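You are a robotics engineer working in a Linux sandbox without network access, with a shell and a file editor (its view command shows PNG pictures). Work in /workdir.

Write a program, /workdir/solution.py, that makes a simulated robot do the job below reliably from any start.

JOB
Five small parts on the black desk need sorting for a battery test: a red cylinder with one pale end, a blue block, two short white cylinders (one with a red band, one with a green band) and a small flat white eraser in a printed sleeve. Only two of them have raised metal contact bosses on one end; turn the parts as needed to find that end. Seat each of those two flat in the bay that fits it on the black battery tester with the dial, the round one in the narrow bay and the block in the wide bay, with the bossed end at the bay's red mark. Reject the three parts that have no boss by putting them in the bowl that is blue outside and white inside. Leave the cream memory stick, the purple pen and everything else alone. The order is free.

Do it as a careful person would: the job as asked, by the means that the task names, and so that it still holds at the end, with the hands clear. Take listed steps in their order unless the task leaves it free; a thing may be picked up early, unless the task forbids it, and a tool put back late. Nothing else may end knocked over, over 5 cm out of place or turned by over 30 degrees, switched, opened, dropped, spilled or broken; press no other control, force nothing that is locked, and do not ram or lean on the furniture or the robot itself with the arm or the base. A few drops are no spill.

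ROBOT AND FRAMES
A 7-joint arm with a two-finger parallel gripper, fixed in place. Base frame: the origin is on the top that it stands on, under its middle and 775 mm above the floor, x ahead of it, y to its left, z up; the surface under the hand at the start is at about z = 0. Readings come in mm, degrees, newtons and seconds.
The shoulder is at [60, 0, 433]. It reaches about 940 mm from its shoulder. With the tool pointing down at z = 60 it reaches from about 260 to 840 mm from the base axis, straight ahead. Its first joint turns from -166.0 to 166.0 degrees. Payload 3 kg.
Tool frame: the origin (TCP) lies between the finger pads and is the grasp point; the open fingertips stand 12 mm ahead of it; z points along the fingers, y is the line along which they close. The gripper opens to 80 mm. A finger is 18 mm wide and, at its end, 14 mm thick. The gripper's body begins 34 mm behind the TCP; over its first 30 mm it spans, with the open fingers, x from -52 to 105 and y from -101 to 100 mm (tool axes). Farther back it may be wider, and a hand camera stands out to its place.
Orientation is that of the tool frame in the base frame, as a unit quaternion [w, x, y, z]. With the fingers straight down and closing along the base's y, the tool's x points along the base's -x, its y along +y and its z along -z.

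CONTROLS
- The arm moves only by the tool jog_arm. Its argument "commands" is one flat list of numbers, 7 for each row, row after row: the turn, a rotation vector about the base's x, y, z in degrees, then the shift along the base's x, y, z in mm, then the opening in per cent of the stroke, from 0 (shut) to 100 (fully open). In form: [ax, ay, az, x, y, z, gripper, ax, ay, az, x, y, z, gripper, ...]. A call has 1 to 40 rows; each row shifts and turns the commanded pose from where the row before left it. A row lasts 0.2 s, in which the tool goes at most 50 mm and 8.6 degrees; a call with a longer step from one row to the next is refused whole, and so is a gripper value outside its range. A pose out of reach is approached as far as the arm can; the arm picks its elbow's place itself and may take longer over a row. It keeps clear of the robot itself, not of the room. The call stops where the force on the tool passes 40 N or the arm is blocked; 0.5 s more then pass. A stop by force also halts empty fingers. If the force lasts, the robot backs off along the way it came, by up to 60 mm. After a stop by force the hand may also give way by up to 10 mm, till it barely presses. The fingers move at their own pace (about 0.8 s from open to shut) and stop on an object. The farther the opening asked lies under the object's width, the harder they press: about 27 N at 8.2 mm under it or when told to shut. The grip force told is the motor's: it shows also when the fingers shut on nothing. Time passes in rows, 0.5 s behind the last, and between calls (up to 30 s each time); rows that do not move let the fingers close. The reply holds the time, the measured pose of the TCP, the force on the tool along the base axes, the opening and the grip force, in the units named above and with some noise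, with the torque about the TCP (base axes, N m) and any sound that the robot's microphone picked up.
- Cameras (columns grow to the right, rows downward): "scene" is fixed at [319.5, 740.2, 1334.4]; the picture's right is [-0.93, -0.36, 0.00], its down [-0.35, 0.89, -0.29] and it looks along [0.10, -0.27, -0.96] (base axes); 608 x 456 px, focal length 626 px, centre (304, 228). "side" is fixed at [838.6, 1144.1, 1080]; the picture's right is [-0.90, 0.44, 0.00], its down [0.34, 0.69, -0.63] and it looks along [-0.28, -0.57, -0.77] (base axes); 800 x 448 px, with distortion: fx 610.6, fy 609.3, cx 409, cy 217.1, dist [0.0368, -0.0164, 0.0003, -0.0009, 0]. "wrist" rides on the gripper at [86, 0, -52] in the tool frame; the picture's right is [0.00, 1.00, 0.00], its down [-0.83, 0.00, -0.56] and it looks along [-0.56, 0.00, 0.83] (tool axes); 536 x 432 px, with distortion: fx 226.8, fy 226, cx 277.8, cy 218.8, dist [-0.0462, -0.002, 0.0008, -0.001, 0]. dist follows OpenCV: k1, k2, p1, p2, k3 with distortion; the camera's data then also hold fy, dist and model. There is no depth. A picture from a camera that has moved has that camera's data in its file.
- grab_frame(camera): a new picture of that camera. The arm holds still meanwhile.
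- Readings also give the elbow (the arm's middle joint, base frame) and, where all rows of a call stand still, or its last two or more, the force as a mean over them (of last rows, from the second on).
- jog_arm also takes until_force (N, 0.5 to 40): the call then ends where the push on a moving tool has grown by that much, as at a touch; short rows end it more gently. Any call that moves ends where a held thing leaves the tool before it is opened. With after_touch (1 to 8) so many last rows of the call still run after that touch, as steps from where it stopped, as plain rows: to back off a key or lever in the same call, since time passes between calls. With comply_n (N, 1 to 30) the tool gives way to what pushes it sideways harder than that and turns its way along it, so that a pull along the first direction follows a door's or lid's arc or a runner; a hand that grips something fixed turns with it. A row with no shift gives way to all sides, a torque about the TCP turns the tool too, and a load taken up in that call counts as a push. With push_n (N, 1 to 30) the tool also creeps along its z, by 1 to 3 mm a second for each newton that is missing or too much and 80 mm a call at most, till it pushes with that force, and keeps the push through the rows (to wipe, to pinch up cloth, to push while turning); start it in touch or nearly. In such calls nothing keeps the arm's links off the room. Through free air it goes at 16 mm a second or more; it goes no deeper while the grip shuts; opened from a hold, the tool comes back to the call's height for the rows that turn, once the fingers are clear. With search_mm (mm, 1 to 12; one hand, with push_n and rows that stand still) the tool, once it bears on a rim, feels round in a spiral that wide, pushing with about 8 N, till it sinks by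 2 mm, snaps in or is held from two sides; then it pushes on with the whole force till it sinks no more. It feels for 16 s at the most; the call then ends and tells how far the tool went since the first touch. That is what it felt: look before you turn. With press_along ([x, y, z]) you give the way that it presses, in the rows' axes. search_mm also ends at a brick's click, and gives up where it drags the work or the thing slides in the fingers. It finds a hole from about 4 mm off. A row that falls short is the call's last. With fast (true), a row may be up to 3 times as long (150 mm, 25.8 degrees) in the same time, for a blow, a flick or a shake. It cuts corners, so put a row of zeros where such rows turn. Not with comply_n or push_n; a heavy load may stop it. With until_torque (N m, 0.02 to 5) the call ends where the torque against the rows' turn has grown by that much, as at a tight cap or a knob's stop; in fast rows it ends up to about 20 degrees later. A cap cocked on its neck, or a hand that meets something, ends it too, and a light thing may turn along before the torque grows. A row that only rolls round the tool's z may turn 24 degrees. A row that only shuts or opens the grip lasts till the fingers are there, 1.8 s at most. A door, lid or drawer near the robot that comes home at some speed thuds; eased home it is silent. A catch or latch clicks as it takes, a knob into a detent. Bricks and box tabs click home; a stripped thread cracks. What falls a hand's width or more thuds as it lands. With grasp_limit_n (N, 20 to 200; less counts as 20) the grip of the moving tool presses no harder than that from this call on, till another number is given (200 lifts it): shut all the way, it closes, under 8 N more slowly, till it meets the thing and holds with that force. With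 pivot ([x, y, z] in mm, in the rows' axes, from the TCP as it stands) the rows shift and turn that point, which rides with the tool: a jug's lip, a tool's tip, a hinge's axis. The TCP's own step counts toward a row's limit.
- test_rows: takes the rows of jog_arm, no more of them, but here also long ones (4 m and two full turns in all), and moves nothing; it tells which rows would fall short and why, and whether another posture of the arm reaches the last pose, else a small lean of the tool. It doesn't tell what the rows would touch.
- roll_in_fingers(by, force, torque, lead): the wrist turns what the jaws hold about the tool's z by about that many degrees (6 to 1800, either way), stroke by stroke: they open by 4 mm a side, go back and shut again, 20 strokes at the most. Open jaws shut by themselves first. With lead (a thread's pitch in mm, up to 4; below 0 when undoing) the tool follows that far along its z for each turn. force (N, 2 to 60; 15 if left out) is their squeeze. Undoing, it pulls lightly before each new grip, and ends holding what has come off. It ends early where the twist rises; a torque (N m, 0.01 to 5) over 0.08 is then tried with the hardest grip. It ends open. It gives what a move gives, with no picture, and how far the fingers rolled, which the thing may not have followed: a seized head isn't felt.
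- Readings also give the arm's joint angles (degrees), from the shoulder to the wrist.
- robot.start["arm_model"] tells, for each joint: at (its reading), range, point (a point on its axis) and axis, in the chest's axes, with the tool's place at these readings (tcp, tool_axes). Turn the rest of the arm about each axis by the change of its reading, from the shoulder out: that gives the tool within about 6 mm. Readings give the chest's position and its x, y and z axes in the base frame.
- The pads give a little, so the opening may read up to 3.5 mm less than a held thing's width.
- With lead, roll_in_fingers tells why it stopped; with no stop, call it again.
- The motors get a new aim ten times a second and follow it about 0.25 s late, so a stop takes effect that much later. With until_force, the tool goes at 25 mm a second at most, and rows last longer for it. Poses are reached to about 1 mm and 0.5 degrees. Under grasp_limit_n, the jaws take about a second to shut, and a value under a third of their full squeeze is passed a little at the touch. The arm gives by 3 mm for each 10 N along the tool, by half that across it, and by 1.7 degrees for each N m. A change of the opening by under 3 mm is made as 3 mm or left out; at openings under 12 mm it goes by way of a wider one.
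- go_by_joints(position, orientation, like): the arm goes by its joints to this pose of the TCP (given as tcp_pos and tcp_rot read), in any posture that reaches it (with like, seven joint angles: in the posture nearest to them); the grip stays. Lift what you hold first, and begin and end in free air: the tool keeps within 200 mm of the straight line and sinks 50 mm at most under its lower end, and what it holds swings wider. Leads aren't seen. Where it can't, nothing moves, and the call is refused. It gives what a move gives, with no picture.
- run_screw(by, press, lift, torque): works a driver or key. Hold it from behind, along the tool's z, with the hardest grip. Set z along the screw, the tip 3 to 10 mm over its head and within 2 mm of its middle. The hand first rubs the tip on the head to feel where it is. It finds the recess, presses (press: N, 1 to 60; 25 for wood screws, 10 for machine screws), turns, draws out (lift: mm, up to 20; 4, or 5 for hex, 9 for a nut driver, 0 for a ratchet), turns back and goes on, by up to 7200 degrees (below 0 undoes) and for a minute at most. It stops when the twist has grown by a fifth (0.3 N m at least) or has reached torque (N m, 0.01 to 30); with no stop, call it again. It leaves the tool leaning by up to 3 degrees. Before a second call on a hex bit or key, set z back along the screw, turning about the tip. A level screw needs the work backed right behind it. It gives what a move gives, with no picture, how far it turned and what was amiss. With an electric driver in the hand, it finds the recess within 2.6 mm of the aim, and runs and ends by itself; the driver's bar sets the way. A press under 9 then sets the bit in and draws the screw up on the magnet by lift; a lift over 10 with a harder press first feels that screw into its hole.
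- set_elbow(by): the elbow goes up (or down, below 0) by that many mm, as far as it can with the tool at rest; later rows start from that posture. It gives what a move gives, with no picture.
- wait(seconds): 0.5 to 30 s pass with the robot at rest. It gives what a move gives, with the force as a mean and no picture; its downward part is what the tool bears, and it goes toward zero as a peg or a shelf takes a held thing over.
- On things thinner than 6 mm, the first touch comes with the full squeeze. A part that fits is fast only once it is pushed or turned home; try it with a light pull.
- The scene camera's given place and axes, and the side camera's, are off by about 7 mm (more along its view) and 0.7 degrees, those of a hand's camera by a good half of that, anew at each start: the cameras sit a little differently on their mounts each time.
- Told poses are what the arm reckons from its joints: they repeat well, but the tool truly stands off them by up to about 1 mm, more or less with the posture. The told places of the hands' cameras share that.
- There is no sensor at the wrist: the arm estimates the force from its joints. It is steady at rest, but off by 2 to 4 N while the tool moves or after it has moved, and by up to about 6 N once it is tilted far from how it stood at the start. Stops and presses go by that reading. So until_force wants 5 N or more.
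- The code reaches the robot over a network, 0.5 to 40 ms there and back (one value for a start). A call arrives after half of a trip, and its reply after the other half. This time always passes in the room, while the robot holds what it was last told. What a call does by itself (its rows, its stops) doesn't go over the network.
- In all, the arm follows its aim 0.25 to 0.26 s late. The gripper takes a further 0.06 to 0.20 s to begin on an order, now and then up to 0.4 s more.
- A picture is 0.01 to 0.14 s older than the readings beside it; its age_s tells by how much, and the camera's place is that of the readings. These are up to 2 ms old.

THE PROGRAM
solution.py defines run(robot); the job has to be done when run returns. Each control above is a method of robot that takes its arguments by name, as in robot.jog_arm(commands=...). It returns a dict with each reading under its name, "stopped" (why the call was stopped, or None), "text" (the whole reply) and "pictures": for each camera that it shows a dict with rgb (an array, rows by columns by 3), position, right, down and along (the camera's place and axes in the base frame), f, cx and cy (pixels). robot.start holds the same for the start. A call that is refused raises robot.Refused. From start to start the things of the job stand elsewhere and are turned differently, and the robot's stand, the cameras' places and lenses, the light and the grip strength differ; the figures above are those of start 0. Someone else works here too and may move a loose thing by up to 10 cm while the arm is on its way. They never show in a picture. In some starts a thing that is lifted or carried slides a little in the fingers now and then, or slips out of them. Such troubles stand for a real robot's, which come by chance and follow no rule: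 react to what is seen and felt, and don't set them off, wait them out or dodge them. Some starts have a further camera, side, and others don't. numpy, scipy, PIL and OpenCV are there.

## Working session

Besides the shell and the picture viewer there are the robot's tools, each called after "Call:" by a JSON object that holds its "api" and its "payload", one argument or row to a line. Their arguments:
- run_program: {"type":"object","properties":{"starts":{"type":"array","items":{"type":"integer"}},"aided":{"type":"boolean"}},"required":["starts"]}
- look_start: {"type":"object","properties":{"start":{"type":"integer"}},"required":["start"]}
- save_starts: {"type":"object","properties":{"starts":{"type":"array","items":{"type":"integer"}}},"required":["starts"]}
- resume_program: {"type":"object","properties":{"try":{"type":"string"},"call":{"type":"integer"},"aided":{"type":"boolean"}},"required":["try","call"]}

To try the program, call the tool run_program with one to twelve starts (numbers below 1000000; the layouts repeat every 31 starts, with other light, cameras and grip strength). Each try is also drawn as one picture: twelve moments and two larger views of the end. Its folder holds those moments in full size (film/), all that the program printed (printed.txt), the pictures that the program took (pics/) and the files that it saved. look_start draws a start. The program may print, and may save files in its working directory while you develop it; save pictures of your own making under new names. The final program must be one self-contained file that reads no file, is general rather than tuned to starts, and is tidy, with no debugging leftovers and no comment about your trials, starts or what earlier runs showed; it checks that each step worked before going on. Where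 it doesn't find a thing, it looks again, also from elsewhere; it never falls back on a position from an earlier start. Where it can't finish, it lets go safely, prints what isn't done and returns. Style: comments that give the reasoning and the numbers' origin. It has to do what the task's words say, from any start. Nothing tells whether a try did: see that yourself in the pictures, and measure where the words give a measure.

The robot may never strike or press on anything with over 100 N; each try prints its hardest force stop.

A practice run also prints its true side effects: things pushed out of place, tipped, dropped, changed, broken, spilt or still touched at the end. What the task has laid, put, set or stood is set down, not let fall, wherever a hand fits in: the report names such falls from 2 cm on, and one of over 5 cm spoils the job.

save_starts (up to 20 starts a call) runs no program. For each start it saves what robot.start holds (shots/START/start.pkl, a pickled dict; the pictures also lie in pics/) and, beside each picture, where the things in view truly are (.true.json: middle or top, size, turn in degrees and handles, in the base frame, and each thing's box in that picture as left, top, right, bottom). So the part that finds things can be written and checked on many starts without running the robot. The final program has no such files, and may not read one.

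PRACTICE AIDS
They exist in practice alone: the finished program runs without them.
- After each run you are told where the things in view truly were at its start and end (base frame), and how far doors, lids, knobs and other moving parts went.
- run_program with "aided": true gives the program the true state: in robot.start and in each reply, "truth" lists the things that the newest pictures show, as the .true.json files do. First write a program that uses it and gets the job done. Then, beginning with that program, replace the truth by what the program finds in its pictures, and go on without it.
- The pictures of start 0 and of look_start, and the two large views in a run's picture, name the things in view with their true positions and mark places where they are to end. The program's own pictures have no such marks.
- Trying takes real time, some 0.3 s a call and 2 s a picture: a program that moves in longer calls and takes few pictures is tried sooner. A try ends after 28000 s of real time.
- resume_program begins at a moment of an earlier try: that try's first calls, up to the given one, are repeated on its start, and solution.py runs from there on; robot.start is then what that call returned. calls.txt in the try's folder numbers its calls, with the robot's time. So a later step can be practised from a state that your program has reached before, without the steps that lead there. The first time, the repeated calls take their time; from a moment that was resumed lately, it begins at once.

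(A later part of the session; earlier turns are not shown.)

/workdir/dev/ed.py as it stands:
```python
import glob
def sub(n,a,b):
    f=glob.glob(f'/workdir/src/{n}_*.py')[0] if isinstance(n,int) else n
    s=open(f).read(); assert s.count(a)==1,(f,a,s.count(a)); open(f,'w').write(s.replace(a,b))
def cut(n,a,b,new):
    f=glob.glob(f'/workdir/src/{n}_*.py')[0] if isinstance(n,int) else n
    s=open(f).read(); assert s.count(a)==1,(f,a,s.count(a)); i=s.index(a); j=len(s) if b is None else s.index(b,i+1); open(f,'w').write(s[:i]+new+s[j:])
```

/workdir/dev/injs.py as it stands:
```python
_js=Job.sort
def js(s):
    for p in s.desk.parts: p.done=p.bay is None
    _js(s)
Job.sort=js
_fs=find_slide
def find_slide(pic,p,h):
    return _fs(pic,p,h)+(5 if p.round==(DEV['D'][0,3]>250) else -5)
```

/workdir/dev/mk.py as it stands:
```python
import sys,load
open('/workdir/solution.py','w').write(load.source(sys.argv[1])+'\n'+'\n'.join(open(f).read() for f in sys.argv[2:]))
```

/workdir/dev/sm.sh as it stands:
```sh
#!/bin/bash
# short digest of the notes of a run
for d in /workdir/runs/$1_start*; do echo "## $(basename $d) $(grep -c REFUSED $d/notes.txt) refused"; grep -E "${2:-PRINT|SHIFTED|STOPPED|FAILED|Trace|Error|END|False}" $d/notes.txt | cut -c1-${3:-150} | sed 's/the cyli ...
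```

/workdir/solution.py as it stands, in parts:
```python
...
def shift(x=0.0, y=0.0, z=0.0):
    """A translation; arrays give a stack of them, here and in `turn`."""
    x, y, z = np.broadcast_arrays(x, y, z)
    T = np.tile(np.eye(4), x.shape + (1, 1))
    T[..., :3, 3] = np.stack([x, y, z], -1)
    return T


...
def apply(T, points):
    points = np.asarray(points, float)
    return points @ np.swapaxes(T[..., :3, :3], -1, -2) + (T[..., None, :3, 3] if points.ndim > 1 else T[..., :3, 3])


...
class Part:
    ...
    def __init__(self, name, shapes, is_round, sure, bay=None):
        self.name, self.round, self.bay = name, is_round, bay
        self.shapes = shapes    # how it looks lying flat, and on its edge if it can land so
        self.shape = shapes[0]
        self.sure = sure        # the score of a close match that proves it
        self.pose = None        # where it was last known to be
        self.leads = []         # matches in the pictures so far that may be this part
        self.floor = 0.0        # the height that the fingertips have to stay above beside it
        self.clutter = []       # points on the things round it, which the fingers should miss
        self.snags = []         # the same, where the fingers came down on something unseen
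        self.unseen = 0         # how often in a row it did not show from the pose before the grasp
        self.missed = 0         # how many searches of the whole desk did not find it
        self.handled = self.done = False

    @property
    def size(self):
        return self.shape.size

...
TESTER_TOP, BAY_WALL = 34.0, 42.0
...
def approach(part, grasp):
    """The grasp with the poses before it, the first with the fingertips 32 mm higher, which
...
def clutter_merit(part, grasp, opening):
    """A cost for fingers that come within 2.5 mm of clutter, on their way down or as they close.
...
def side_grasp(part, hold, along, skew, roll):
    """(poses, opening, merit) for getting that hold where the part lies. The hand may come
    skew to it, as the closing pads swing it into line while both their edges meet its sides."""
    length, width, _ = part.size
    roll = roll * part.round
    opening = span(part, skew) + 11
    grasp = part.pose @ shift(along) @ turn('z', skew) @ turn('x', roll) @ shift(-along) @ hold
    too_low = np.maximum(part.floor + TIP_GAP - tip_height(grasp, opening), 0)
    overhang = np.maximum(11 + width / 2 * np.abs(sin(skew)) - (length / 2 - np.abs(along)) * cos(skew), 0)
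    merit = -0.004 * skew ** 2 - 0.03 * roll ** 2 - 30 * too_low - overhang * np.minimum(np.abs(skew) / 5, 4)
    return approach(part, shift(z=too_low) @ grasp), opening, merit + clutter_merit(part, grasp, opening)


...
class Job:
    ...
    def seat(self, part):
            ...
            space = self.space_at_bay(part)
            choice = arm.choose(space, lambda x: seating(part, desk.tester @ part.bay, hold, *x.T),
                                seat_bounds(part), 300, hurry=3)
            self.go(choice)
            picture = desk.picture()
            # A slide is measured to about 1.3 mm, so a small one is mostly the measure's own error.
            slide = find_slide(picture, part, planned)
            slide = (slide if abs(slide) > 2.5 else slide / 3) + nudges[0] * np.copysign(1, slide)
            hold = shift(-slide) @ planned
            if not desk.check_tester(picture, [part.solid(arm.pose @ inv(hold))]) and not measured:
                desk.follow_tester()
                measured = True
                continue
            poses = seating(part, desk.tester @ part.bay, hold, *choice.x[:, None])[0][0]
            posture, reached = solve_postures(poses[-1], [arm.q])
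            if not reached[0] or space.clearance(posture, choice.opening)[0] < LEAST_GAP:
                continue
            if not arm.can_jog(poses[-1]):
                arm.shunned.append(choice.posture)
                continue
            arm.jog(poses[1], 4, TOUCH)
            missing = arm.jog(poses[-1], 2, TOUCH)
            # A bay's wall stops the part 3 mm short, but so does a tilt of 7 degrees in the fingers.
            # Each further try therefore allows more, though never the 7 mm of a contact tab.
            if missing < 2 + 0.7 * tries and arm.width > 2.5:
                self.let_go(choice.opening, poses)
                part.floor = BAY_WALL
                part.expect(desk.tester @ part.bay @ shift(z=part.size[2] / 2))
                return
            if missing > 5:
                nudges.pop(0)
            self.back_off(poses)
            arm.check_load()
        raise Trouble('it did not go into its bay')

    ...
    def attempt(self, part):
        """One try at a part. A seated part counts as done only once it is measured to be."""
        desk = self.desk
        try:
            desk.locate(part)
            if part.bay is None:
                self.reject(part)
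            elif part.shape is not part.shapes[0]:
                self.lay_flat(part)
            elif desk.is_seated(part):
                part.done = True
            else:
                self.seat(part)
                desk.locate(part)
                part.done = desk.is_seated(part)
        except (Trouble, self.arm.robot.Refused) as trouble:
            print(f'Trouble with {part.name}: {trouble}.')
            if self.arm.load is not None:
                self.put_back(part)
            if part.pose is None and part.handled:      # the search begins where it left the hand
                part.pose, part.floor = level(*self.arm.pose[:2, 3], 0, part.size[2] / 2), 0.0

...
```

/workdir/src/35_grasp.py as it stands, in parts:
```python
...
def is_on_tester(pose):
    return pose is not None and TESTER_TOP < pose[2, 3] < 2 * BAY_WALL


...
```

```bash
cd /workdir; cat src/60_desk*; cat src/57_things*
```

```text
# ======================================================================================
# What is known about the desk, and the looking that keeps it up to date.
# ======================================================================================

GRID = np.array([(x, y, 0) for x in (-1, 0, 1) for y in (-1, 0, 1)])
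LITTER = 18.0       # the height of the highest thing that lies loose on the desk


class Desk:
    def __init__(self, arm):
        self.arm = arm
        start = arm.robot.start['pictures']
        self.fixed_cameras = [name for name in ('scene', 'side') if name in start]
        self.mount = inv(arm.pose) @ told_pose(start['wrist'])
        self.first_pictures = [Picture(start[name], arm) for name in self.fixed_cameras]
        self.first_pictures.append(Picture(start['wrist'], arm, self.mount))
        self.room = find_room(self.first_pictures, arm.rng)
        self.doubt = 25.0       # how far the furniture may be from where the room's pose puts it
        self.tester = self.bowl = None
        # The rejects come first, so that nothing is carried past parts that are seated. The
        # eraser has no colour to tell it by, so its match has to be nearly perfect.
        self.parts = [Part('the cylinder with the red band', [fuse_shape('red')], True, 1.5),
                      Part('the cylinder with the green band', [fuse_shape('green')], True, 1.5),
                      Part('the eraser', [eraser_shape(), eraser_shape(on_edge=True)], False, 1.75),
                      Part('the red cylinder', [cell_shape()], True, 1.5, NARROW_BAY),
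                      Part('the blue block', [block_shape(), block_shape(on_edge=True)], False, 1.5, WIDE_BAY)]
        # These two look a little like the eraser; they take part in every match so as not to pass for it.
        self.decoys = [stick_shape(), pen_tip_shape()]

    # ---------------------------------------------------------------- what is in the way

    def fixtures(self, doubt=0.0):
        return [*(np.array(furniture(self.room)) + [0, 0, 0, 0, 0, 0, 0, doubt, doubt, 0]), *STAND]

    def bowl_solids(self, margin=0.0):
        return [] if self.bowl is None else [bowl_solid(self.bowl, margin)]

    def tester_solids(self):
        return [] if self.tester is None else tester_solids(self.tester)

    def other_parts(self, part=None):
        """The solids of the parts that lie on the desk or on the tester, but for the given one."""
        return [other.solid() for other in self.parts if other is not part and other.pose is not None]

    def screens(self):
        """What hides the desk from a camera."""
        return self.fixtures() + self.bowl_solids() + self.tester_solids()[:1]

    def space(self, solids, supports=()):
        arm = self.arm
        return Space(self.fixtures(self.doubt) + solids, arm.width, arm.load, supports, arm.shunned)

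    def free_air(self):
        """The space to travel in: above all small things, and above the height of the bowl
        while the place of that or of the tester isn't known."""
        top = BOWL_HEIGHT + 7 if self.bowl is None or self.tester is None else LITTER
        layer = solid(self.room, (-1000, 1500), (-140, 530), (-100, top))
        return self.space([layer] + self.bowl_solids(12) + self.tester_solids() + self.other_parts())

    # ---------------------------------------------------------------- taking pictures

    def picture(self, camera='wrist'):
        data = self.arm.robot.grab_frame(camera=camera)['pictures'][camera]
        picture = Picture(data, self.arm, self.mount if camera == 'wrist' else None)
        picture.hide(self.screens())
        return picture

    def view(self, spots, distance, **how):
        """A picture of the spots by the hand's camera, or None if it can't get there."""
        for _ in range(2):
            space = self.free_air()
            family, bounds = viewing(self.mount, self.arm.width, spots, self.screens(), distance, **how)
            choice = self.arm.choose(space, family, bounds, 600, hurry=2)
            if choice and self.arm.go(space, choice.posture):
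                return self.picture()
        return None

    def overview(self):
        """The desk before the monitor, from the front, so that the monitor shows too."""
        front = heading(self.room) - 90
        return self.view(apply(self.room, GRID * [200, 150, 0] + [-180, 85, 0]), 420, side=(front, 30),
                         yaw=(front - 45, front + 45))

    def tester_view(self, **how):
        return self.view(apply(self.tester, GRID * [55, 60, 0] + [0, 0, 46]), 170, **how)

    def sweep(self, around, distance):
        """Yields ever new pictures: the fixed cameras', then the hand's of the nearest stretch
        of desk that it has not yet shown, beginning round a place."""
        for name in self.fixed_cameras:
            yield self.picture(name)
        x, y = np.mgrid[-620:340:25, -125:510:25].reshape(2, -1)
        unseen = apply(self.room, np.c_[x, y, np.full(len(x), 5)])
        reachable = norm(unseen - SHOULDER[:3, 3], axis=1) < 1100
        unseen = unseen[reachable & (distances(unseen, self.screens()).min(1) > 8)]
        unseen = unseen[np.argsort(norm(unseen - around, axis=1))]
        for _ in range(16):
            if not len(unseen):
                return
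            apart = norm(unseen - unseen[0], axis=1)
            patch = unseen[apart < distance / 2][:40]
            picture = self.view(patch, distance, slack=30)
            covered = apart < 30        # these are given up if they can't be seen
            if picture:
                yield picture
                picture.hide(self.screens())
                whole = picture.shows(unseen[:, None] + GRID * 12).all(1)
                covered |= whole & (picture.grain(unseen) < distance / 160)
            unseen = unseen[~covered]

    # ---------------------------------------------------------------- room, tester and bowl

    def get_bearings(self):
        """Find the tester and the bowl, calibrate the hand's camera, and pin down the room."""
        self.arm.grip(40)
        overview = self.overview()
        pictures = [overview] * bool(overview) + [self.picture(name) for name in self.fixed_cameras]
        self.room = fit_room(pictures + self.first_pictures, self.room, (40, 5), self.arm.rng)
        self.doubt = 15.0
        self.seek_tester(pictures)
        self.seek_bowl(pictures)
        self.calibrate()
        # Four notes give the room's heading; a closer look gives the place of the monitor's end,
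        # where room is tightest, to about 2 mm.
        self.fit_notes(4, 280, LEVEL)
        self.fit_notes(2, 160, SLIDE)
        if overview:
            overview.pose = overview.tool @ self.mount
        for picture in pictures[::-1]:      # the hand's picture, which tells most, comes last
            self.scan(picture)

    def fit_notes(self, count, distance, freedom):
        """Trim the room's pose to a look at the last so many notes on the monitor."""
        notes = Shape([note(x, z) for x, z in NOTES[-count:]])
        for aside in (0, -25, 25):
            spots = apply(self.room @ shift(y=-self.doubt), notes.corners)
            picture = self.view(spots, distance, side=(heading(self.room) - 90 + aside, 45))
            if picture is None:
                continue
            picture.hide(STAND + self.bowl_solids())
            found = match(picture, notes, self.room, freedom, 20, 250, (6, 4, 4, 3, 3, 2, 1, 1, 0, 0, 0, 0, 0))
            if found and found.seen > 0.7 and found.quality > 0.6 and found.overlap > 0.6:
                self.room, self.doubt = found.pose, 0.0
                return

    def seek_bowl(self, pictures):
        around = self.room[:3, 3] if self.bowl is None else self.bowl
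        self.bowl = None
        for picture in one_after_another(pictures, self.sweep(around, 400)):
            picture.hide(self.screens())
            self.bowl = find_bowl(picture, self.room)
            if self.bowl is not None:
                return
        raise Trouble('the bowl was not found')

    def seek_tester(self, pictures):
        """Find the tester anew, to a few mm."""
        around = (self.room if self.tester is None else self.tester)[:3, 3]
        self.tester = None
        for picture in one_after_another(pictures, self.sweep(around, 400)):
            picture.hide(self.screens())
            self.tester = find_tester(picture, self.room)
            if self.tester is not None:
                return
        raise Trouble('the tester was not found')

    def tester_marks(self, picture):
        """The marks in a close picture, where the tester's pose or the camera's may be 15 mm off."""
        picture.hide(self.fixtures() + self.bowl_solids() + self.other_parts())
        rough = match(picture, TESTER_SHAPE, self.tester, LEVEL_AND_UP, slack=15, blurs=(4, 4, 3, 3, 2, 1, 1, 0, 0))
        return find_marks(picture, rough.pose) if rough and rough.tones else []

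    def calibrate(self):
        """Fit the camera's mount, which is told only to about 4 mm and 0.4 degrees, together with
        the tester's pose. Turning the hand between the views tells the two apart."""
        for _ in range(3):
            front = heading(self.tester) - 90
            views = [self.tester_view(slack=25, yaw=(yaw - 35, yaw + 35)) for yaw in front + np.arange(0, 360, 90)]
            marks = [mark for picture in views if picture for mark in self.tester_marks(picture)]
            tester, mount, agreeing = fit_marks(marks, self.tester, (30, 30, 10), self.mount, (4, 4, 6) + 3 * (0.007,))
            if agreeing >= max(12, 0.6 * len(marks)):       # 12 marks take two views at least
                self.tester, self.mount = tester, mount
                return
            self.seek_tester([picture for picture in views[::-1] if picture][:1])
        raise Trouble("the tester's marks could not be made out")

    def check_tester(self, picture, covers=()):
        """Whether the marks show the tester still in its place. If so, its pose is trimmed to
        this picture, which also cancels the arm's own error in this posture."""
        picture.hide(self.fixtures() + self.other_parts() + list(covers))
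        tester, _, agreeing = fit_marks(find_marks(picture, self.tester), self.tester, (2, 2, 0.5), self.mount)
        # Beside the robot's stand a single mark may be all that shows; it then has to be spot on.
        still = agreeing >= 2 or (agreeing == 1 and norm((tester - self.tester)[:2, 3]) < 1.5)
        if still:
            self.tester = tester
        return still

    def follow_tester(self):
        """Measure the tester's pose anew; what lies on it has moved along."""
        old = self.tester
        riders = [part for part in self.parts if is_on_tester(part.pose)]
        for _ in range(3):
            picture = self.tester_view()
            marks = self.tester_marks(picture) if picture else []
            tester, _, agreeing = fit_marks(marks, self.tester, (30, 30, 10), self.mount)
            if agreeing >= 3:
                self.tester = tester
                for part in riders:
                    part.leads = []
                    part.expect(tester @ inv(old) @ part.pose)
                return
            self.seek_tester([picture] * bool(picture))
        raise Trouble("the tester's marks could not be made out")

    # ---------------------------------------------------------------- the parts

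    def identify(self, picture, spots, floor):
        """Yields (part, match) for each bright spot that is some part rather than anything else."""
        looks = [(part, shape) for part in self.parts for shape in part.shapes[:2 if part.handled else 1]]
        looks += [(None, shape) for shape in self.decoys]
        for spot in spots:
            found = [(part, recognise(picture, shape, spot, floor + shape.size[2] / 2)) for part, shape in looks]
            found = [(part, m) for part, m in found if m and m.tones and m.seen > 0.6]
            part, best = max(found, key=lambda pair: pair[1].score, default=(None, None))
            if part and best.score > part.sure - 0.3:
                yield part, best

    def ledges(self, part):
        """The tops onto which a part may have dropped, near where it was last known to be,
        as (frame, range of x, range of y, height)."""
        if part.done or not part.handled or part.pose is None:
            return []
        tops = [(self.tester, (-80, 80), (-90, 90), NARROW_BAY[2, 3]),
                (self.room, MONITOR[0], (225, 280), MONITOR[2][1])]
        return [top for top in tops if distances(part.pose[:3, 3], [solid(*top[:3], (0, 2000))])[0] < 90]

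    def scan(self, picture):
        """Bring the bowl and the parts' leads up to date with a picture. Returns its (part, match) pairs."""
        picture.hide(self.fixtures())
        bowl = find_bowl(picture, self.room, 0.7)
        if bowl is not None and (picture.grain(bowl) < 2 or norm(bowl - self.bowl) > 25):
            self.bowl = bowl
        found = []
        for part in self.parts:
            for frame, x, y, floor in self.ledges(part):
                picture.hide(self.fixtures() + self.bowl_solids(), floor)
                spots = bright_spots(picture, frame, x, y, floor + 6, 12, 10)
                found += [pair for pair in self.identify(picture, spots, floor) if pair[0] is part]
        picture.hide(self.screens())
        found += self.identify(picture, bright_spots(picture, self.room, (-640, 340), (-135, 515), 6, 12, 20), 0)
        for part in self.parts:
            part.leads = [lead for lead in part.leads if not picture.shows(apply(lead.pose, GRID * part.size / 2)).all()
                          or picture.grain(lead.pose[:3, 3]) > 1.3 * max(lead.grain, 1)]
            part.leads += [m for other, m in found if other is part]
            if part.leads and not part.handled:
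                part.pose = best_lead(part.leads).pose
        return found

    def search(self, part):
        """Yields pictures in which to look for a part, beginning where it was last known to be."""
        around = apply(self.room, (-130, 130, 0)) if part.pose is None else part.pose[:3, 3] * [1, 1, 0]
        for frame, x, y, floor in self.ledges(part):
            u, v, _ = apply(inv(frame), around)
            picture = self.view(apply(frame, GRID * 50 + (np.clip(u, *x), np.clip(v, *y), floor + 10)), 220)
            if picture:
                yield picture
        yield from self.sweep(around, 260)

    def locate(self, part):
        """Set the part's pose from a close look at it. Leads are followed up first, each place
        from two sides at most; where there are none, the desk is searched."""
        pictures, tried = self.search(part), []

        def visits(lead):
            return sum(norm(lead.pose[:3, 3] - place) < 25 for place in tried)

        while len(tried) < 10:
            leads = [lead for lead in part.leads if visits(lead) < 2]
            if leads:
                lead = best_lead(leads)
                part.shape = lead.shape
                if is_on_tester(lead.pose):
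                    if self.measure_on_tester(part, lead.pose):
                        return
                elif self.measure_on_level(part, lead.pose, visits(lead)):
                    return
                tried.append(lead.pose[:3, 3])
                continue
            picture = next(pictures, None)
            if picture is None:
                break
            self.scan(picture)
        part.missed += 1
        raise Trouble('it was not found')

    def measure_on_level(self, part, guess, again):
        # The first look is from the end with the bosses; a second from aside, in case of glare.
        side = (heading(guess) + 110 * again, 15 * (part.bay is not None or again))
        picture = self.view(apply(guess, GRID * [25, 15, 0]), 160, side=side)
        if picture is None:
            return False
        # At the picture's edge things are seen too slantwise to be sure of them; they get their own look.
        found = [m for other, m in self.scan(picture) if other is part and not is_on_tester(m.pose)
                 and m.score > part.sure and m.seen > 0.9 and m.grain < 1.2 and norm((m.pose - guess)[:3, 3]) < 45]
        if found:
            part.shape, part.pose = best_lead(found)[:2]
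            part.floor = round(part.pose[2, 3] - part.size[2] / 2)
            part.clutter = [] if part.floor else find_clutter(picture, part)
        return bool(found)

    def measure_on_tester(self, part, guess):
        """Here the part's height isn't known, so its two ends are triangulated from both its
        sides, each time against the tester's marks in the same picture."""
        places, points = [], []
        part.pose = None
        for angle in (90, -90, 50, -130):
            picture = self.view(apply(guess, GRID * [45, 45, 0]), 150, side=(heading(guess) + angle, 28), slack=4)
            if picture is None:
                continue
            if not self.check_tester(picture, [part.solid(guess)]):
                old = self.tester
                self.follow_tester()
                guess = self.tester @ inv(old) @ guess
                continue
            picture.hide(self.fixtures() + self.other_parts())
            found = recognise(picture, part.shape, guess @ shift(z=-guess[2, 3]), guess[2, 3])
            if found and found.tones and found.score > part.sure - 0.1:
                places.append(apply(inv(self.tester), picture.place))
                points.append(apply(inv(self.tester) @ found.pose, part.ends))
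            rays = unit(np.reshape(points, (-1, 2, 3)).mean(1) - np.reshape(places, (-1, 3)))
            if len(rays) > 1 and np.ptp(rays @ (inv(self.tester) @ guess)[:3, 1]) > 0.4:
                tail, head = apply(self.tester, triangulate(places, points))
                x, y, z = unit(head - tail)
                yaw, rise = np.degrees([np.arctan2(y, x), np.arcsin(z)])
                part.pose = shift(*(head + tail) / 2) @ turn('z', yaw) @ turn('y', -rise)
                by_bay = distances(part.pose[:3, 3], self.tester_solids()[1:]).min() < part.size[1] / 2 + 20
                part.floor, part.clutter = BAY_WALL if by_bay else TESTER_TOP + 1, []
                return True
        part.pose = guess
        part.leads = [lead for lead in part.leads if not is_on_tester(lead.pose)]
        return False

    def is_seated(self, part):
        """A bay leaves 2 mm of play to each end, and to each side 1.5 mm for the block and 2.3 mm
        for the cylinder. An end on a contact tab lies 7 mm high. The limits add the 1 to 2 mm to
        which a part is measured; a cylinder seems 2 mm too high, as its underside is in shade."""
        error = apply(inv(self.tester @ part.bay) @ part.pose, part.ends) - part.ends - (0, 0, part.size[2] / 2)
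        limits = (4, 4.3, 4.5) if part.round else (4, 2.3, 2.5)
        return part.shape is part.shapes[0] and (np.abs(error) < limits).all() and np.ptp(error[:, 2]) < 3


def best_lead(leads):
    return max(leads, key=lambda lead: lead.score - 0.1 * lead.grain)
# ======================================================================================
# What the things look like. The measures are from close pictures of them.
# ======================================================================================

def fuse_shape(band):
    body = circle(4.7)
    return Shape(cap('dark end', body, -18.7, -1) + cap('dark other end', body, 18.7, 1)
                 + tube('metal cap', body, -18.7, 18.7) + tube('pale body', body, -10.7, 10.7)
                 + tube(band + ' band', body, -3.3, 3.3), (38, 10, 10), symmetric=True)


def cell_shape():
    """The red cylinder is a cell, with one boss on its pale end."""
    body, boss = circle(7), circle(2.6, count=6)
    return Shape(cap('metal rim', body, -24, -1) + cap('dark foot', 0.9 * body, -24, -1)
                 + cap('dark head', body, 24.5, 1)
                 + tube('metal boss', boss, 24.5, 26.3) + cap('metal boss', boss, 26.3, 1)
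                 + tube('metal rim', body, -24, -23.4) + tube('red body', body, -23.4, 13.8)
                 + tube('pale end', body, 13.8, 24.5), (49, 14, 14))


def block_shape(on_edge=False):
    """The blue block is a battery with two bosses on one end."""
    y, z = (8.3, 12.7) if on_edge else (12.7, 8.3)
    body, faces = oblong((-y, y), (-z, z)), []
    for offset in (-6.4, 6.4):
        boss = circle(2.8, *((0, offset) if on_edge else (offset, 0)), count=6)
        faces += tube('metal boss', boss, 20, 24) + cap('metal boss', boss, 24, 1)
    faces = (cap('dark foot', body, -24, -1) + cap('dark head', body, 20, 1) + faces
             + tube(['under', 'left side', 'blue top', 'right side'], body, -24, 20))
    if on_edge:
        return Shape(faces, (48, 17, 26))
    return Shape(faces + flat('large print', oblong((-13, 0.7), (-9, 9)), z)
                 + flat('small print', oblong((11, 14.3), (-10.5, 10.5)), z), (48, 26, 17))


def eraser_shape(on_edge=False):
    body = oblong((-3.3, 3.3), (-6.5, 6.5)) if on_edge else oblong((-6.6, 6.6), (-3.5, 3))
    return Shape(cap('one end', body, -18.2, -1) + cap('other end', body, 18.2, 1)
                 + tube(['under', 'left side', 'pale top', 'right side'], body, -18.2, 18.2),
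                 (37, 7, 13) if on_edge else (37, 13, 7), symmetric=True)


def stick_shape():
    body, plug = circle(1, count=8) * [9.6, 6], oblong((-5.3, 5.3), (-1.5, 1.5))
    faces = tube('plug', plug, 15, 27) + cap('plug', plug, 27, 1)
    for size, x0, x1 in ((0.65, -26.5, 15), (1, -23.5, 12)):
        faces += cap('body end', size * body, x0, -1) + cap('body end', size * body, x1, 1)
        faces += tube(['left', 'top', 'top', 'right'] * 2, size * body, x0, x1)
    return Shape(faces, (53, 18, 14), spot=(-4, 0))


def pen_tip_shape():
    body = circle(4.5)
    faces = cap('end', body, -12, -1) + tube('pale tip', body, -12, 12) + tube('purple barrel', body, 12, 45)
    return Shape(faces, (57, 10, 10))


def cross(x, y, z):
    return (flat('red cross', oblong((x - 5, x + 5), (y - 1.4, y + 1.4)), z)
            + flat('red cross', oblong((x - 1.4, x + 1.4), (y - 5, y + 5)), z))


def minus(x, y, z):
    return flat('pale minus', oblong((x - 5, x + 5), (y - 1.4, y + 1.4)), z)


def button(x, y, z):
    upright = shift(x, y, z) @ turn('y', -90)
    return [(paint, apply(upright, corners)) for paint, corners in
            tube('button side', circle(9.5, count=16), -6, 0) + cap('red button', circle(9.5, count=16), 0, 1)]


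def screw(x, y, z):
    return flat('pale screw', circle(2.4, x, y), z)


def note(x, z):
    """A note hangs at y = 239.4, but seen from above it measures 1 mm nearer, so it is drawn there."""
    square = np.c_[oblong((-37, 37), (-37, 37)), np.zeros(4)]
    return f'yellow note at {x}', apply(shift(x, 238.4, z) @ turn('x', 90), square)


# The tester's marks, with their places in its frame.
MARKS = [(Shape(faces(0, 0, 0)), np.array(place)) for faces, place in (
    (cross, (-40, -45, 37.6)), (cross, (32, -44, 37.6)), (minus, (-40, -7, 37.6)), (minus, (32, -8, 37.6)),
    (button, (47.8, 51.5, 41)),
    (screw, (-63.9, -73.9, 36.3)), (screw, (63.9, 73.9, 36.3)), (screw, (63.9, -73.9, 36.3)))]
TESTER_SHAPE = Shape(flat('pale dial', oblong((-59.3, 14.5), (37.5, 72.2)), 39) + button(47.8, 51.5, 41)
                     + [('mark', corners) for _, corners in cross(-40, -45, 37.6) + cross(32, -44, 37.6)],
                     spot=(-22.4, 54.9))


def find_bowl(picture, room, least=0.65):
    """The bowl's middle, as the place with most of a bright-to-dark rim round it, or None."""
    cell, pad = 2.5, 33
    colours, shown, places = top_view(picture, room, (-800, 450), (-230, 600), BOWL_HEIGHT, cell)
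    white = np.sqrt(cv2.GaussianBlur(colours.min(-1), (0, 0), 0.6))
    rows, columns = white.shape

    def at(image, offset):
        u, v = np.round(offset / cell).astype(int) + pad
        return image[v:v + rows - 2 * pad, u:u + columns - 2 * pad]

    votes, count = 0, 0
    for way in circle(1, count=48):
        inner, outer = way * (BOWL_RADIUS - 7), way * (BOWL_RADIUS + 3)
        both = at(shown, inner) & at(shown, outer)
        votes, count = votes + both * np.clip((at(white, inner) - at(white, outer)) / 2.5, -1, 1), count + both
    score = cv2.GaussianBlur(votes / np.maximum(count, 28), (0, 0), 1.0)
    best = np.unravel_index(np.argmax(score), score.shape)
    return places[pad:, pad:][best] * [1, 1, 0] if score[best] > least else None


def find_tester(picture, room):
    """The tester's pose, from its dial and button, or None. Other things score under 0.6."""
    spots = bright_spots(picture, room, (-700, 350), (-140, 500), 40, 40, 20)
    found = [m for m in (recognise(picture, TESTER_SHAPE, spot, 0) for spot in spots)
             if m and m.tones and m.quality > 0.7 and m.seen > 0.6]
    return max(found, key=lambda m: m.quality).pose if found else None


def find_marks(picture, tester):
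    """The marks seen near where the tester's pose puts them: (picture, place, pixel, grain)."""
    found = [(place, match(picture, shape, tester @ shift(*place), SLIDE, slack=4, blurs=(2, 1.5, 1, 1, 0, 0, 0)))
             for shape, place in MARKS]
    return [(picture, place, picture.project(m.pose[:3, 3]), m.grain) for place, m in found
            if m and m.tones and m.seen > 0.95 and m.quality > 0.6]


def fit_marks(marks, tester, tester_doubt, mount, mount_doubt=np.zeros(6)):
    """The tester's pose and the camera's mount that put the marks where they were seen, and
    how many marks then agree within a mm. The doubts say how far each number may be off."""
    def poses(x):
        return tester @ level(*x[:3] * tester_doubt), moved(mount, x[3:] * mount_doubt)

    def errors(x):
        T, M = poses(x)
        return np.reshape([(picture.project(apply(T, place), picture.tool @ M) - pixel) * grain
                           for picture, place, pixel, grain in marks], (-1, 2))

    # A mark is found to about 0.4 mm.
    x = least_squares(lambda x: np.r_[errors(x).ravel() / 0.4, x], np.zeros(9), loss='soft_l1').x
    return (*poses(x), int((norm(errors(x), axis=1) < 1).sum()))


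def find_clutter(picture, part):
    """Points on all that shows bright on the desk round a part: cord, pen, stick, other parts.
    What is under 2.5 mm wide is the desk's stitching; what is over 6 mm wide counts as 14 high."""
    colours, shown, places = top_view(picture, part.pose, (-54, 54), (-54, 54), CORD - part.pose[2, 3], 0.8)
    own = np.array([part.solid()]) + [0, 0, 0, 0, 0, 2.5, 2.5, 1, 0, 0]
    free = np.isinf(cast(picture.place, unit(places - picture.place), own)[..., 0])
    excess = standing_out(colours, shown, 39)
    bright = ((excess > max(0.45 * np.percentile(excess[~free], 85), 1)) & free).astype(np.uint8)
    bright, thick = (cv2.morphologyEx(bright, cv2.MORPH_OPEN, cv2.getStructuringElement(cv2.MORPH_ELLIPSE, (n, n)))
                     for n in (4, 9))
    # A thick thing's dim corners reach 3 mm further than what shows bright.
    thick = cv2.dilate(thick, cv2.getStructuringElement(cv2.MORPH_ELLIPSE, (9, 9)))
    return [(x, y, z) for cells, heights in ((bright, [CORD]), (thick, [7, 14]))
            for x, y, _ in places[::3, ::3][cells[::3, ::3] > 0] for z in heights]


def find_slide(picture, part, hold):
    """How far along its length the held part lies from where `hold` puts it. The fingers
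    shade it unevenly, so only the hues are compared, not the brightness. The search ends at
    about 6 mm, since further off glare on the part can pass for its print."""
    hues = copy(picture)
    blurred = cv2.GaussianBlur(picture.rgb, (0, 0), 0.7)
    hues.rgb, hues.hidden = 500 * blurred / (blurred.sum(-1, keepdims=True) + 100), picture.robot
    expected = picture.tool @ inv(hold)
    found = [m for m in (match(hues, part.shape, expected @ shift(guess), SLIDE, blurs=(1, 0, 0, 0))
                         for guess in (-4.5, -1.5, 1.5, 4.5)) if m]
    return (inv(expected) @ max(found, key=lambda m: m.quality).pose)[0, 3] if found else 0.0


def new_in_bowl(before, after, bowl):
    """The area in mm2 of the bowl's floor that differs between two pictures from one pose."""
    (old, old_shown, places), (new, new_shown, _) = (top_view(p, shift(*bowl), (-60, 60), (-60, 60), 14, 1.0)
                                                     for p in (before, after))
    floor = old_shown & new_shown & (norm(places[..., :2] - bowl[:2], axis=-1) < 55)
    if not floor.any():
        return 0
    change = np.log(cv2.GaussianBlur(new, (0, 0), 1.0) + 20) - np.log(cv2.GaussianBlur(old, (0, 0), 1.0) + 20)
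    return int((np.abs(change[floor] - np.median(change[floor], 0)).max(-1) > 0.12).sum())
```

```bash
cd /workdir; cat src/45_motion*; ls runs | tail -20; dev/sm.sh 052 "." 170 | head -150
```

```text
# ======================================================================================
# Moving the arm.
# ======================================================================================

class Trouble(Exception):
    """A step did not work; the caller tries again or gives it up."""


class Arm:
    """The robot's controls, its latest readings, and what the fingers hold."""

    def __init__(self, robot):
        self.robot = robot
        self.rng = np.random.default_rng(1)
        self.note(robot.start)
        self.asked = self.width     # the opening last asked for, in mm
        self.load = None            # the outline of the held part in the tool frame
        self.shunned = []

    def note(self, reply, aim=None):
        self.q = np.array(reply['joint angles'], float)
        self.pose = shift(*reply['tcp_pos'])
        self.pose[:3, :3] = Rotation.from_quat(np.roll(reply['tcp_rot'], -1)).as_matrix()
        self.width = float(reply['width'])
        # Rows count from the commanded pose, which friction keeps the tool up to 1 mm short of.
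        there = aim is not None and not reply['stopped'] and norm((aim - self.pose)[:3, 3]) < 2.5
        self.aim = aim if there else self.pose
        return reply

    def rows(self, target, step):
        """Rows that lead straight to the target, `step` mm or 4 degrees at a time."""
        twist = np.degrees(Rotation.from_matrix(target[:3, :3] @ self.aim[:3, :3].T).as_rotvec())
        way = target[:3, 3] - self.aim[:3, 3]
        count = int(np.clip(np.ceil(max(norm(way) / step, norm(twist) / 4)), 1, 40))
        return [float(v) for v in (*twist / count, *way / count, self.asked / 0.8)] * count

    def can_jog(self, target):
        return 'fall short' not in self.robot.test_rows(commands=self.rows(target, 10))['text']

    def jog(self, target, step=10, feel=None):
        """Go straight to a pose nearby; with `feel`, stop at a touch of that many newtons. The
        joints' friction can feign a touch, so it counts only if a second push gets no further.
        Returns how many mm are missing."""
        options, missing = {'until_force': feel} if feel else {}, np.inf
        for _ in range(3):
            reply = self.note(self.robot.jog_arm(commands=self.rows(target, step), **options), target)
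            before, missing = missing, norm(self.pose[:3, 3] - target[:3, 3])
            if not (feel and reply['stopped']) or min(missing, before - missing) < 1.5:
                break
        return missing

    def grip(self, opening):
        self.asked = float(np.clip(opening, 0, 80))
        self.note(self.robot.jog_arm(commands=[0, 0, 0, 0, 0, 0, self.asked / 0.8]), self.aim)

    def shut(self, width):
        """Shut on a part of that width. At full speed the fingers would flick it, or a neighbour,
        away; so they first creep up to it in the smallest steps they make, 3 mm down to 12."""
        openings = np.arange(max(width, 12.5), self.width - 3, 3.2)[::-1]
        rows = [float(v) for opening in (*openings, 0) for v in (0, 0, 0, 0, 0, 0, opening / 0.8)]
        self.asked = 0.0
        self.note(self.robot.jog_arm(commands=rows), self.aim)

    def check_load(self):
        """The fingers are told to shut, so they meet as soon as the part is gone."""
        if self.load is not None and self.width < 2.5:
            self.load = None
            raise Trouble('it slipped out of the fingers')

    def step_to(self, q):
        """Go straight to a posture nearby; one that can't be had is shunned from then on."""
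        T = tool_pose(q)
        orientation = np.roll(Rotation.from_matrix(T[:3, :3]).as_quat(), 1).tolist()
        try:
            reply = self.robot.go_by_joints(position=T[:3, 3].tolist(), orientation=orientation, like=q.tolist())
            failed = self.note(reply, T)['stopped']
        except self.robot.Refused:
            if travel(self.q, q) > 50:      # where the wrist passes straight, it takes only short steps
                return self.step_to((self.q + q) / 2) and self.step_to(q)
            failed = True
        self.check_load()
        if failed:
            self.shunned.append(q)
        return not failed

    def go(self, space, goal):
        """Go to a posture on a planned path, in pieces short enough for the robot to take
        each as a straight line of its joints. Returns whether it got there."""
        for _ in range(3):
            out, back = way_out(space, self.q, self.rng), way_out(space, goal, self.rng)
            ends, path = (out[-1], back[-1]), None
            for reach in () if self.load is None else (115, 200, 300):      # the hand is 200 mm wide
                path = path or plan_path(space.with_lane(*ends, reach), *ends, self.rng)
            path = path or plan_path(space, *ends, self.rng)
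            if path is None:
                break
            path = out[:-1] + path + back[::-1][1:]
            if all(self.step_to(q) for a, b in zip(path, path[1:]) for q in between(a, b, 330)[1:]):
                return True
            if travel(self.shunned[-1], goal) < 60:
                break
        return False

    def choose(self, space, family, bounds, samples, hurry=1.0):
        """The best Choice that leaves a gap. The search is random, so in a tight spot it is repeated."""
        choices = []
        for _ in range(4):
            choice = choose_posture(space, family, bounds, self.q, self.rng, samples, hurry)
            if choice and choice.gap > LEAST_GAP:
                choices.append(choice)
                if choice.gap > 14 and choice.merit > -25:
                    break
        return max(choices, key=lambda choice: choice.score, default=None)
048_start291
048_start338
048_start369
048_start384
049_start401
049_start402
049_start403
049_start404
049_start415
049_start431
049_start446
049_start462
049_start477
049_start493
049_start508
049_start524
050_start403
051_start403
052_start402
052_start403
## 052_start402 0 refused
[0|0s] room0 [-0.3  3.8] -0.3deg
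[5|6s] seek_tester #3 [6.1 0.1] 0.6deg
[5|6s] seek_bowl #3 [-325.  -45.    0.]
[13|19s] fit_marks #7 24/24 [-0.1  0.4] 0.3deg
[15|22s] fit_notes #8 doubt 0.0 end [-1.2  1.5] 0.1deg
[17|24s] fit_notes #9 doubt 0.0 end [-0.5  1.1] 0.1deg
[17|24s] scan #9 eraser:1.83@-179,352,3 cylinder:1.68@-189,-45,7 green:1.58@-123,-95,5 red:1.76@-217,24,5
[17|24s] scan #9 block:1.69@-132,43,8 eraser:1.89@-169,338,3 red:1.73@-203,11,5 green:1.75@-108,-106,5
[17|24s] scan #9 block:1.92@-147,52,8 cylinder:1.86@-190,-48,7 cylinder:1.86@-190,-48,7 red:1.88@-218,20,5 green:1.87@-122,-99,5
[17|24s] get_bearings room [0.2 1.1] 0.1deg doubt 0.0 tester [-0.1  0.4] 0.3deg leads [1, 1, 1, 2, 1]
[17|24s] ===== the red cylinder
[19|44s] scan #10 block:1.90@-148,52,8 cylinder:1.89@-191,-48,7 green:1.82@-123,-98,5
[19|44s] measure_on_level True err [-0.6 -0.1  0. ] 0deg tilt 90 clutter 110
[23|65s] drift #11 moved 0.4 unseen 0 err [-0.6 -0.5  0. ] 1deg tilt 90
[28|72s] pick x [-26.9  -0.5] gap 25 width 12.6
[30|82s] go x [14.3 -9.6  6.1 -4.5] gap 25
[31|82s] find_slide #12 1.7 -> err [-0.2 -0.8 -0.3] -3deg tilt 81
[31|82s] fit_marks #12 4/4 [-0.   0.3] 0.3deg
[39|91s] fit_marks #13 3/3 [-0.5  0.1] 0.5deg
[41|94s] fit_marks #14 3/3 [-0.2  0.3] 0.4deg
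[41|94s] measure_on_tester True err [-1.2 -0.2  2.4] -4deg tilt 81
[41|94s] is_seated False ends [ 2.7 -1.   1.8  2.1 -1.2  9.1] true (([ 3.5, -0.8, 10. ]), 4, 81, [37.0, 62.0])
[41|94s] ===== the red cylinder
[43|96s] fit_marks #15 3/3 [-0.2  0. ] 0.5deg
[45|99s] fit_marks #16 4/4 [0.1 0.6] 0.5deg
[45|99s] measure_on_tester True err [-1.5 -0.1  2.3] -4deg tilt 81
[45|99s] is_seated False ends [ 2.6 -1.3  1.7  2.  -1.3  8.9] true (([ 3.5, -0.8, 10. ]), 4, 81, [37.0, 62.0])
[49|116s] drift #17 moved 0.8 unseen 0 err [-1.6 -0.9  2.3] -3deg tilt 81
[54|122s] pick x [3.5 0.8] gap 40 width 12.6
[55|125s] go x [-0.   1.2  3.1  1.4] gap 25
[56|125s] find_slide #18 -0.2 -> err [-1.4  0.1  1.2] 2deg tilt 91
[56|125s] fit_marks #18 5/5 [-0.7  0.7] 0.4deg
[59|128s] STOPPED jog_arm  5  [1.2, -2.3, -0.6] [228.4, 225.0, 59.6]
[60|129s] jog missing 1.6
[65|134s] fit_marks #19 5/5 [-0.3  0. ] 0.4deg
[67|137s] fit_marks #20 5/5 [-0.   0.7] 0.5deg
[67|137s] measure_on_tester True err [-1.2  0.1  1.7] -3deg tilt 81
[67|137s] is_seated False ends [ 5.  -1.8  1.9  4.4 -1.7  9.5] true (([ 5.7, -1.5, 11. ]), 4, 81, [37.0, 63.0])
[67|137s] ===== the red cylinder
[69|140s] fit_marks #21 5/5 [-0.2  0.3] 0.4deg
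[71|143s] fit_marks #22 3/3 [0.2 0.4] 0.6deg
[71|143s] measure_on_tester True err [-0.9  0.4  1.6] -3deg tilt 81
[71|143s] is_seated False ends [ 5.  -1.6  1.9  4.4 -1.6  9.3] true (([ 5.7, -1.5, 11. ]), 4, 81, [37.0, 63.0])
[74|155s] drift #23 moved 0.4 unseen 0 err [-1.  -0.   1.6] -4deg tilt 81
[79|160s] pick x [-0.8  0.1] gap 28 width 12.6
[80|163s] go x [-0.  -1.7  0.3  0. ] gap 25
[81|163s] find_slide #24 -0.4 -> err [-0.9 -0.2  1.8] -1deg tilt 88
[81|163s] fit_marks #24 3/3 [-0.5  0.7] 0.5deg
[84|166s] STOPPED jog_arm  5  [-1.3, -1.8, -1.2] [224.2, 228.6, 61.6]
[85|167s] STOPPED jog_arm  2  [-1.3, -1.7, -0.1] [224.3, 229.0, 61.6]
[85|167s] jog missing 3.3
[88|171s] go x [ 2.2 -3.9  0.3 -1.9] gap 25
[89|171s] find_slide #25 -1.6 -> err [-1.7 -0.1  0.8] -5deg tilt 79
[89|171s] fit_marks #25 3/3 [-0.8  0.7] 0.5deg
[92|175s] STOPPED jog_arm  5  [0.2, -3.0, -1.4] [224.9, 230.2, 61.4]
[93|176s] STOPPED jog_arm  2  [0.5, -3.3, -1.8] [224.1, 230.1, 61.4]
[93|176s] jog missing 2.1
[98|180s] fit_marks #26 5/5 [-0.3  0.5] 0.4deg
[100|183s] fit_marks #27 5/5 [-0.1  1.2] 0.6deg
[100|183s] measure_on_tester True err [-2.2 -0.1  1.7] -4deg tilt 81
[100|183s] is_seated False ends [ 5.9 -0.6  1.8  5.3 -0.4  9.7] true (([ 7.1, -0.1, 11. ]), 5, 81, [37.0, 63.0])
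[100|183s] ===== the blue block
[102|185s] scan #28 cylinder:1.69@-32,-38,46 block:1.89@-148,52,8 red:1.83@-219,20,5 green:1.75@-122,-98,5
[102|185s] measure_on_level True err [ 0.7 -0.5 -0.5] 0deg tilt 90 clutter 0
[106|215s] drift #29 moved 0.1 unseen 0 err [ 0.7 -0.4 -0.5] -0deg tilt 90
[111|221s] pick x [ 2.1 -1.4] gap 25 width 24.9
[115|237s] go x [9.  0.  6.4 4.3] gap 7
[116|237s] find_slide #30 -1.8 -> err [ 0.1 -0.   0. ] -0deg tilt 90
[116|237s] fit_marks #30 1/1 [-1.1  0.3] 0.6deg
[119|240s] STOPPED jog_arm  5  [-1.0, -3.2, -0.3] [185.1, 171.7, 70.7]
[120|241s] STOPPED jog_arm  3  [-0.1, -3.1, 2.2] [185.2, 171.9, 70.5]
[120|241s] jog missing 4.4
[123|249s] go x [10.4 -0.   5.   0. ] gap 11
[124|249s] find_slide #31 -1.8 -> err [-0.1 -0.9  0.2] -0deg tilt 90
[124|249s] fit_marks #31 1/1 [-1.4  0.6] 0.5deg
[127|252s] STOPPED jog_arm  5  [0.5, -1.6, -2.2] [186.5, 172.1, 70.7]
[128|253s] STOPPED jog_arm  3  [0.7, -1.5, -0.9] [186.5, 172.0, 70.7]
[128|253s] jog missing 4.4
[131|260s] go x [10.6  0.   4.5  0.3] gap 12
[132|260s] find_slide #32 -1.6 -> err [ 0.   0.6 -0.3] 0deg tilt 90
[132|260s] fit_marks #32 1/1 [-1.1  0.6] 0.5deg
[135|263s] STOPPED jog_arm  5  [-0.3, -1.9, -0.8] [186.9, 171.9, 70.7]
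[136|264s] STOPPED jog_arm  3  [0.3, -1.9, 0.1] [186.7, 171.9, 70.7]
[136|264s] jog missing 4.4
[138|266s] way_out [ 6.4 40. ]
[140|274s] go x [10.7  0.   4.6 -2.8] gap 12
[141|274s] find_slide #33 -1.5 -> err [ 0.1 -0.2 -0.1] -0deg tilt 90
[141|274s] fit_marks #33 1/1 [-1.1  0.5] 0.6deg
[144|277s] STOPPED jog_arm  5  [-1.1, -1.7, -2.2] [186.4, 172.0, 70.6]
[145|278s] STOPPED jog_arm  3  [-1.1, -1.7, -2.8] [186.4, 172.0, 70.6]
[145|278s] jog missing 4.3
[148|287s] go x [10.7  0.   5.6 -3.7] gap 12
[149|287s] find_slide #34 -1.8 -> err [ 0.2  0.  -0. ] -0deg tilt 90
[149|287s] fit_marks #34 1/1 [-1.3  0.4] 0.6deg
[152|290s] STOPPED jog_arm  4  [0.9, -2.4, -1.3] [186.2, 172.5, 70.7]
[153|291s] STOPPED jog_arm  3  [0.4, -2.3, 0.3] [186.3, 172.5, 70.7]
[153|291s] jog missing 4.4
[155|293s] jog missing 1.3
[158|297s] fit_marks #35 3/3 [-0.2  0. ] 0.5deg
[160|300s] fit_marks #36 3/3 [-0.7  0.2] 0.4deg
[160|300s] measure_on_tester True err [ 1.6 -1.1  1.1] -1deg tilt 100
[160|300s] is_seated False ends [-1.9 -2.1  8.  -2.5  1.4  1.2] true (([-4.2,  0.1, 12. ]), 5, 100, [38.0, 63.0])
[160|300s] ===== the blue block
[162|303s] fit_marks #37 3/3 [0.3 0.1] 0.5deg
[164|306s] fit_marks #38 3/3 [0.1 0.1] 0.3deg
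[164|306s] measure_on_tester True err [ 1.7 -0.4  0.9] -0deg tilt 100
[164|306s] is_seated False ends [-1.9 -2.3  8.1 -2.6  1.5  0.7] true (([-4.2,  0.1, 12. ]), 5, 100, [38.0, 63.0])
[167|339s] drift #39 moved 0.2 unseen 0 err [ 1.7 -0.6  0.9] 0deg tilt 100
[172|345s] STOPPED jog_arm  2: the held thing left th [0.4, -3.1, -2.9] [180.0, 172.3, 84.9]
[172|345s] jog missing 18.6
[172|345s]  the blue block: it slipped out of the fingers.
[172|345s] ===== the blue block
[174|348s] scan #40 cylinder:1.82@-41,-34,46 block:1.80@29,-23,47 red:1.84@-220,20,5 green:1.83@-123,-99,5
[176|367s] fit_marks #41 3/3 [0.  0.4] 0.5deg
[178|370s] fit_marks #42 3/3 [-0.8  0.2] 0.3deg
[178|370s] measure_on_tester True err [ 0.8 -1.7  1.8] -1deg tilt 100
[178|370s] is_seated False ends [-1.5 -9.8  9.1 -3.8  2.7  1.6] true (([-4.2, -2.8, 12. ]), 17, 100, [38.0, 64.0])
[181|396s] drift #43 moved 0.7 unseen 0 err [ 0.8 -1.   1.8] 1deg tilt 100
[185|402s] STOPPED jog_arm  7  [0.8, -3.1, -0.7] [185.2, 178.4, 73.8]
[187|404s]  the blue block: the fingers did not close on it squarely.
[187|404s] ===== the red cylinder
[189|406s] fit_marks #44 3/3 [-0.2 -0.2] 0.6deg
[191|409s] fit_marks #45 3/3 [-0.2  0.2] 0.6deg
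[191|409s] measure_on_tester True err [-1.8 -0.   1.7] -4deg tilt 81
[191|409s] is_seated False ends [ 5.8 -0.8  1.9  5.2 -0.7  9.6] true (([ 7.4, -0.4, 11. ]), 5, 81, [37.0, 63.0])
[194|421s] drift #46 moved 0.5 unseen 0 err [-1.8 -0.6  1.7] -4deg tilt 81
[199|427s] pick x [0.9 0.5] gap 34 width 12.3
[200|430s] go x [ 0.   0.8  1.1 -2.2] gap 25
[201|430s] find_slide #47 0.8 -> err [-1.6  0.   2.4] 1deg tilt 91
[201|430s] fit_marks #47 2/2 [-1.  0.] 0.5deg
[204|433s] STOPPED jog_arm  5  [0.7, -5.4, -0.3] [226.0, 226.6, 61.3]
[205|434s] STOPPED jog_arm  2  [0.7, -5.0, 0.8] [225.7, 226.6, 61.3]
[205|434s] jog missing 3.1
[208|438s] go x [ 0.6 -2.4  2.3  0.5] gap 25
[209|438s] find_slide #48 -1.2 -> err [-2.1 -0.3  0.4] -6deg tilt 78
[209|438s] fit_marks #48 1/1 [-1.  0.] 0.4deg
[212|442s] STOPPED jog_arm  5  [0.1, -2.5, -1.3] [224.5, 227.9, 61.3]
[213|443s] STOPPED jog_arm  2  [-0.1, -2.0, -1.7] [224.9, 228.0, 61.2]
[213|443s] jog missing 2.6
[218|448s] fit_marks #49 3/3 [-0.2 -0. ] 0.6deg
[220|452s] fit_marks #50 3/3 [ 0.1 -0.2] 0.5deg
[220|452s] measure_on_tester True err [-1.5  0.5  1.7] -4deg tilt 81
[220|452s] is_seated False ends [ 6.3 -1.2  1.6  5.7 -1.1  9.7] true (([ 8.1, -1.1, 11. ]), 5, 81, [37.0, 63.0])
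[220|452s] ===== the red cylinder
[222|454s] fit_marks #51 3/3 [-0.2 -0.5] 0.5deg
[224|457s] fit_marks #52 3/3 [-0.1  0.1] 0.6deg
[224|457s] measure_on_tester True err [-1.6  0.3  1.9] -4deg tilt 81
[224|457s] is_seated False ends [ 6.5 -1.2  1.9  5.8 -1.2  9.9] true (([ 8.1, -1.1, 11. ]), 5, 81, [37.0, 63.0])
[227|470s] drift #53 moved 0.5 unseen 0 err [-1.7 -0.2  1.9] -4deg tilt 81
```

```bash
cd /workdir; rm -rf dev/src_bak4; cp -r src dev/src_bak4; cd dev; cat > e1.py <<'EOF'
from ed import *
sub(35,"""        self.missed = 0         # how many searches of the whole desk did not find it
""","""        self.missed = 0         # how many searches of the whole desk did not find it
        self.overshoot = 0.0    # by how much it came to lie too near its bay's mark
""")
sub(35,"""    skew to it, as the closing pads swing it into line while both their edges meet its sides.\"\"\"
""","""    skew to it, as the closing pads swing it into line while both their edges meet its sides;
    but in a bay the walls hinder that.\"\"\"
""")
sub(35,"""    merit = -0.004 * skew ** 2 - 0.03 * roll ** 2 - 30 * too_low - overhang * np.minimum(np.abs(skew) / 5, 4)
    return approach(part, shift(z=too_low) @ grasp), opening, merit + clutter_merit(part, grasp, opening)
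""","""    cost = ((0.15 if part.floor == BAY_WALL else 0.004) * skew ** 2 + 0.03 * roll ** 2 + 30 * too_low
            + overhang * np.minimum(np.abs(skew) / 5, 4))
    return approach(part, shift(z=too_low) @ grasp), opening, clutter_merit(part, grasp, opening) - cost
""")
sub(60,"""    def is_seated(self, part):
""","""    def misfit(self, part):
        \"\"\"How far the part's two ends lie from their places in its bay, in the bay's axes.\"\"\"
        return apply(inv(self.tester @ part.bay) @ part.pose, part.ends) - part.ends - (0, 0, part.size[2] / 2)

    def is_seated(self, part):
""")
sub(60,"""        error = apply(inv(self.tester @ part.bay) @ part.pose, part.ends) - part.ends - (0, 0, part.size[2] / 2)
        limits = (4, 4.3, 4.5) if part.round else (4, 2.3, 2.5)
""","""        error, limits = self.misfit(part), (4, 4.3, 4.5) if part.round else (4, 2.3, 2.5)
""")
sub(80,"""            hold = shift(-slide) @ planned
""","""            hold = shift(-slide - part.overshoot) @ planned
""")
sub(80,"""            if missing > 5:
                nudges.pop(0)
""","""            if missing > 4:
                nudges.pop(0)
""")
sub(80,"""            # A bay's wall stops the part 3 mm short, but so does a tilt of 7 degrees in the fingers.
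            # Each further try therefore allows more, though never the 7 mm of a contact tab.
            if missing < 2 + 0.7 * tries and arm.width > 2.5:
""","""            # A bay's wall stops the part 3 mm short, but so does a tilt of 7 degrees in the fingers.
            # Each further try therefore allows more. A contact tab stops it over 4 mm short.
            if missing < 2 + 0.7 * tries and arm.width > 2.5:
""")
sub(80,"""                part.done = desk.is_seated(part)
""","""                part.done = desk.is_seated(part)
                if not part.done:       # the next try allows for the miss, though for no more than the bay's play
                    part.overshoot += np.clip(desk.misfit(part)[:, 0].mean(), -3, 3)
""")
EOF
python3 e1.py && python3 mk.py 99 h.py injs.py && grep -n "def find_slide" ../solution.py
```

```text
1474:def find_slide(picture, part, hold):
2203:def find_slide(pic,p,h):
```

```bash
cd /workdir/dev; cat > e2.py <<'EOF'
from ed import *
sub(80,"""                if not part.done:       # the next try allows for the miss, though for no more than the bay's play
""","""                if not part.done and is_on_tester(part.pose):       # the next try aims up to 3 mm the other way
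""")
EOF
python3 e2.py && python3 mk.py 99 h.py injs.py
```

```text
(no output)
```

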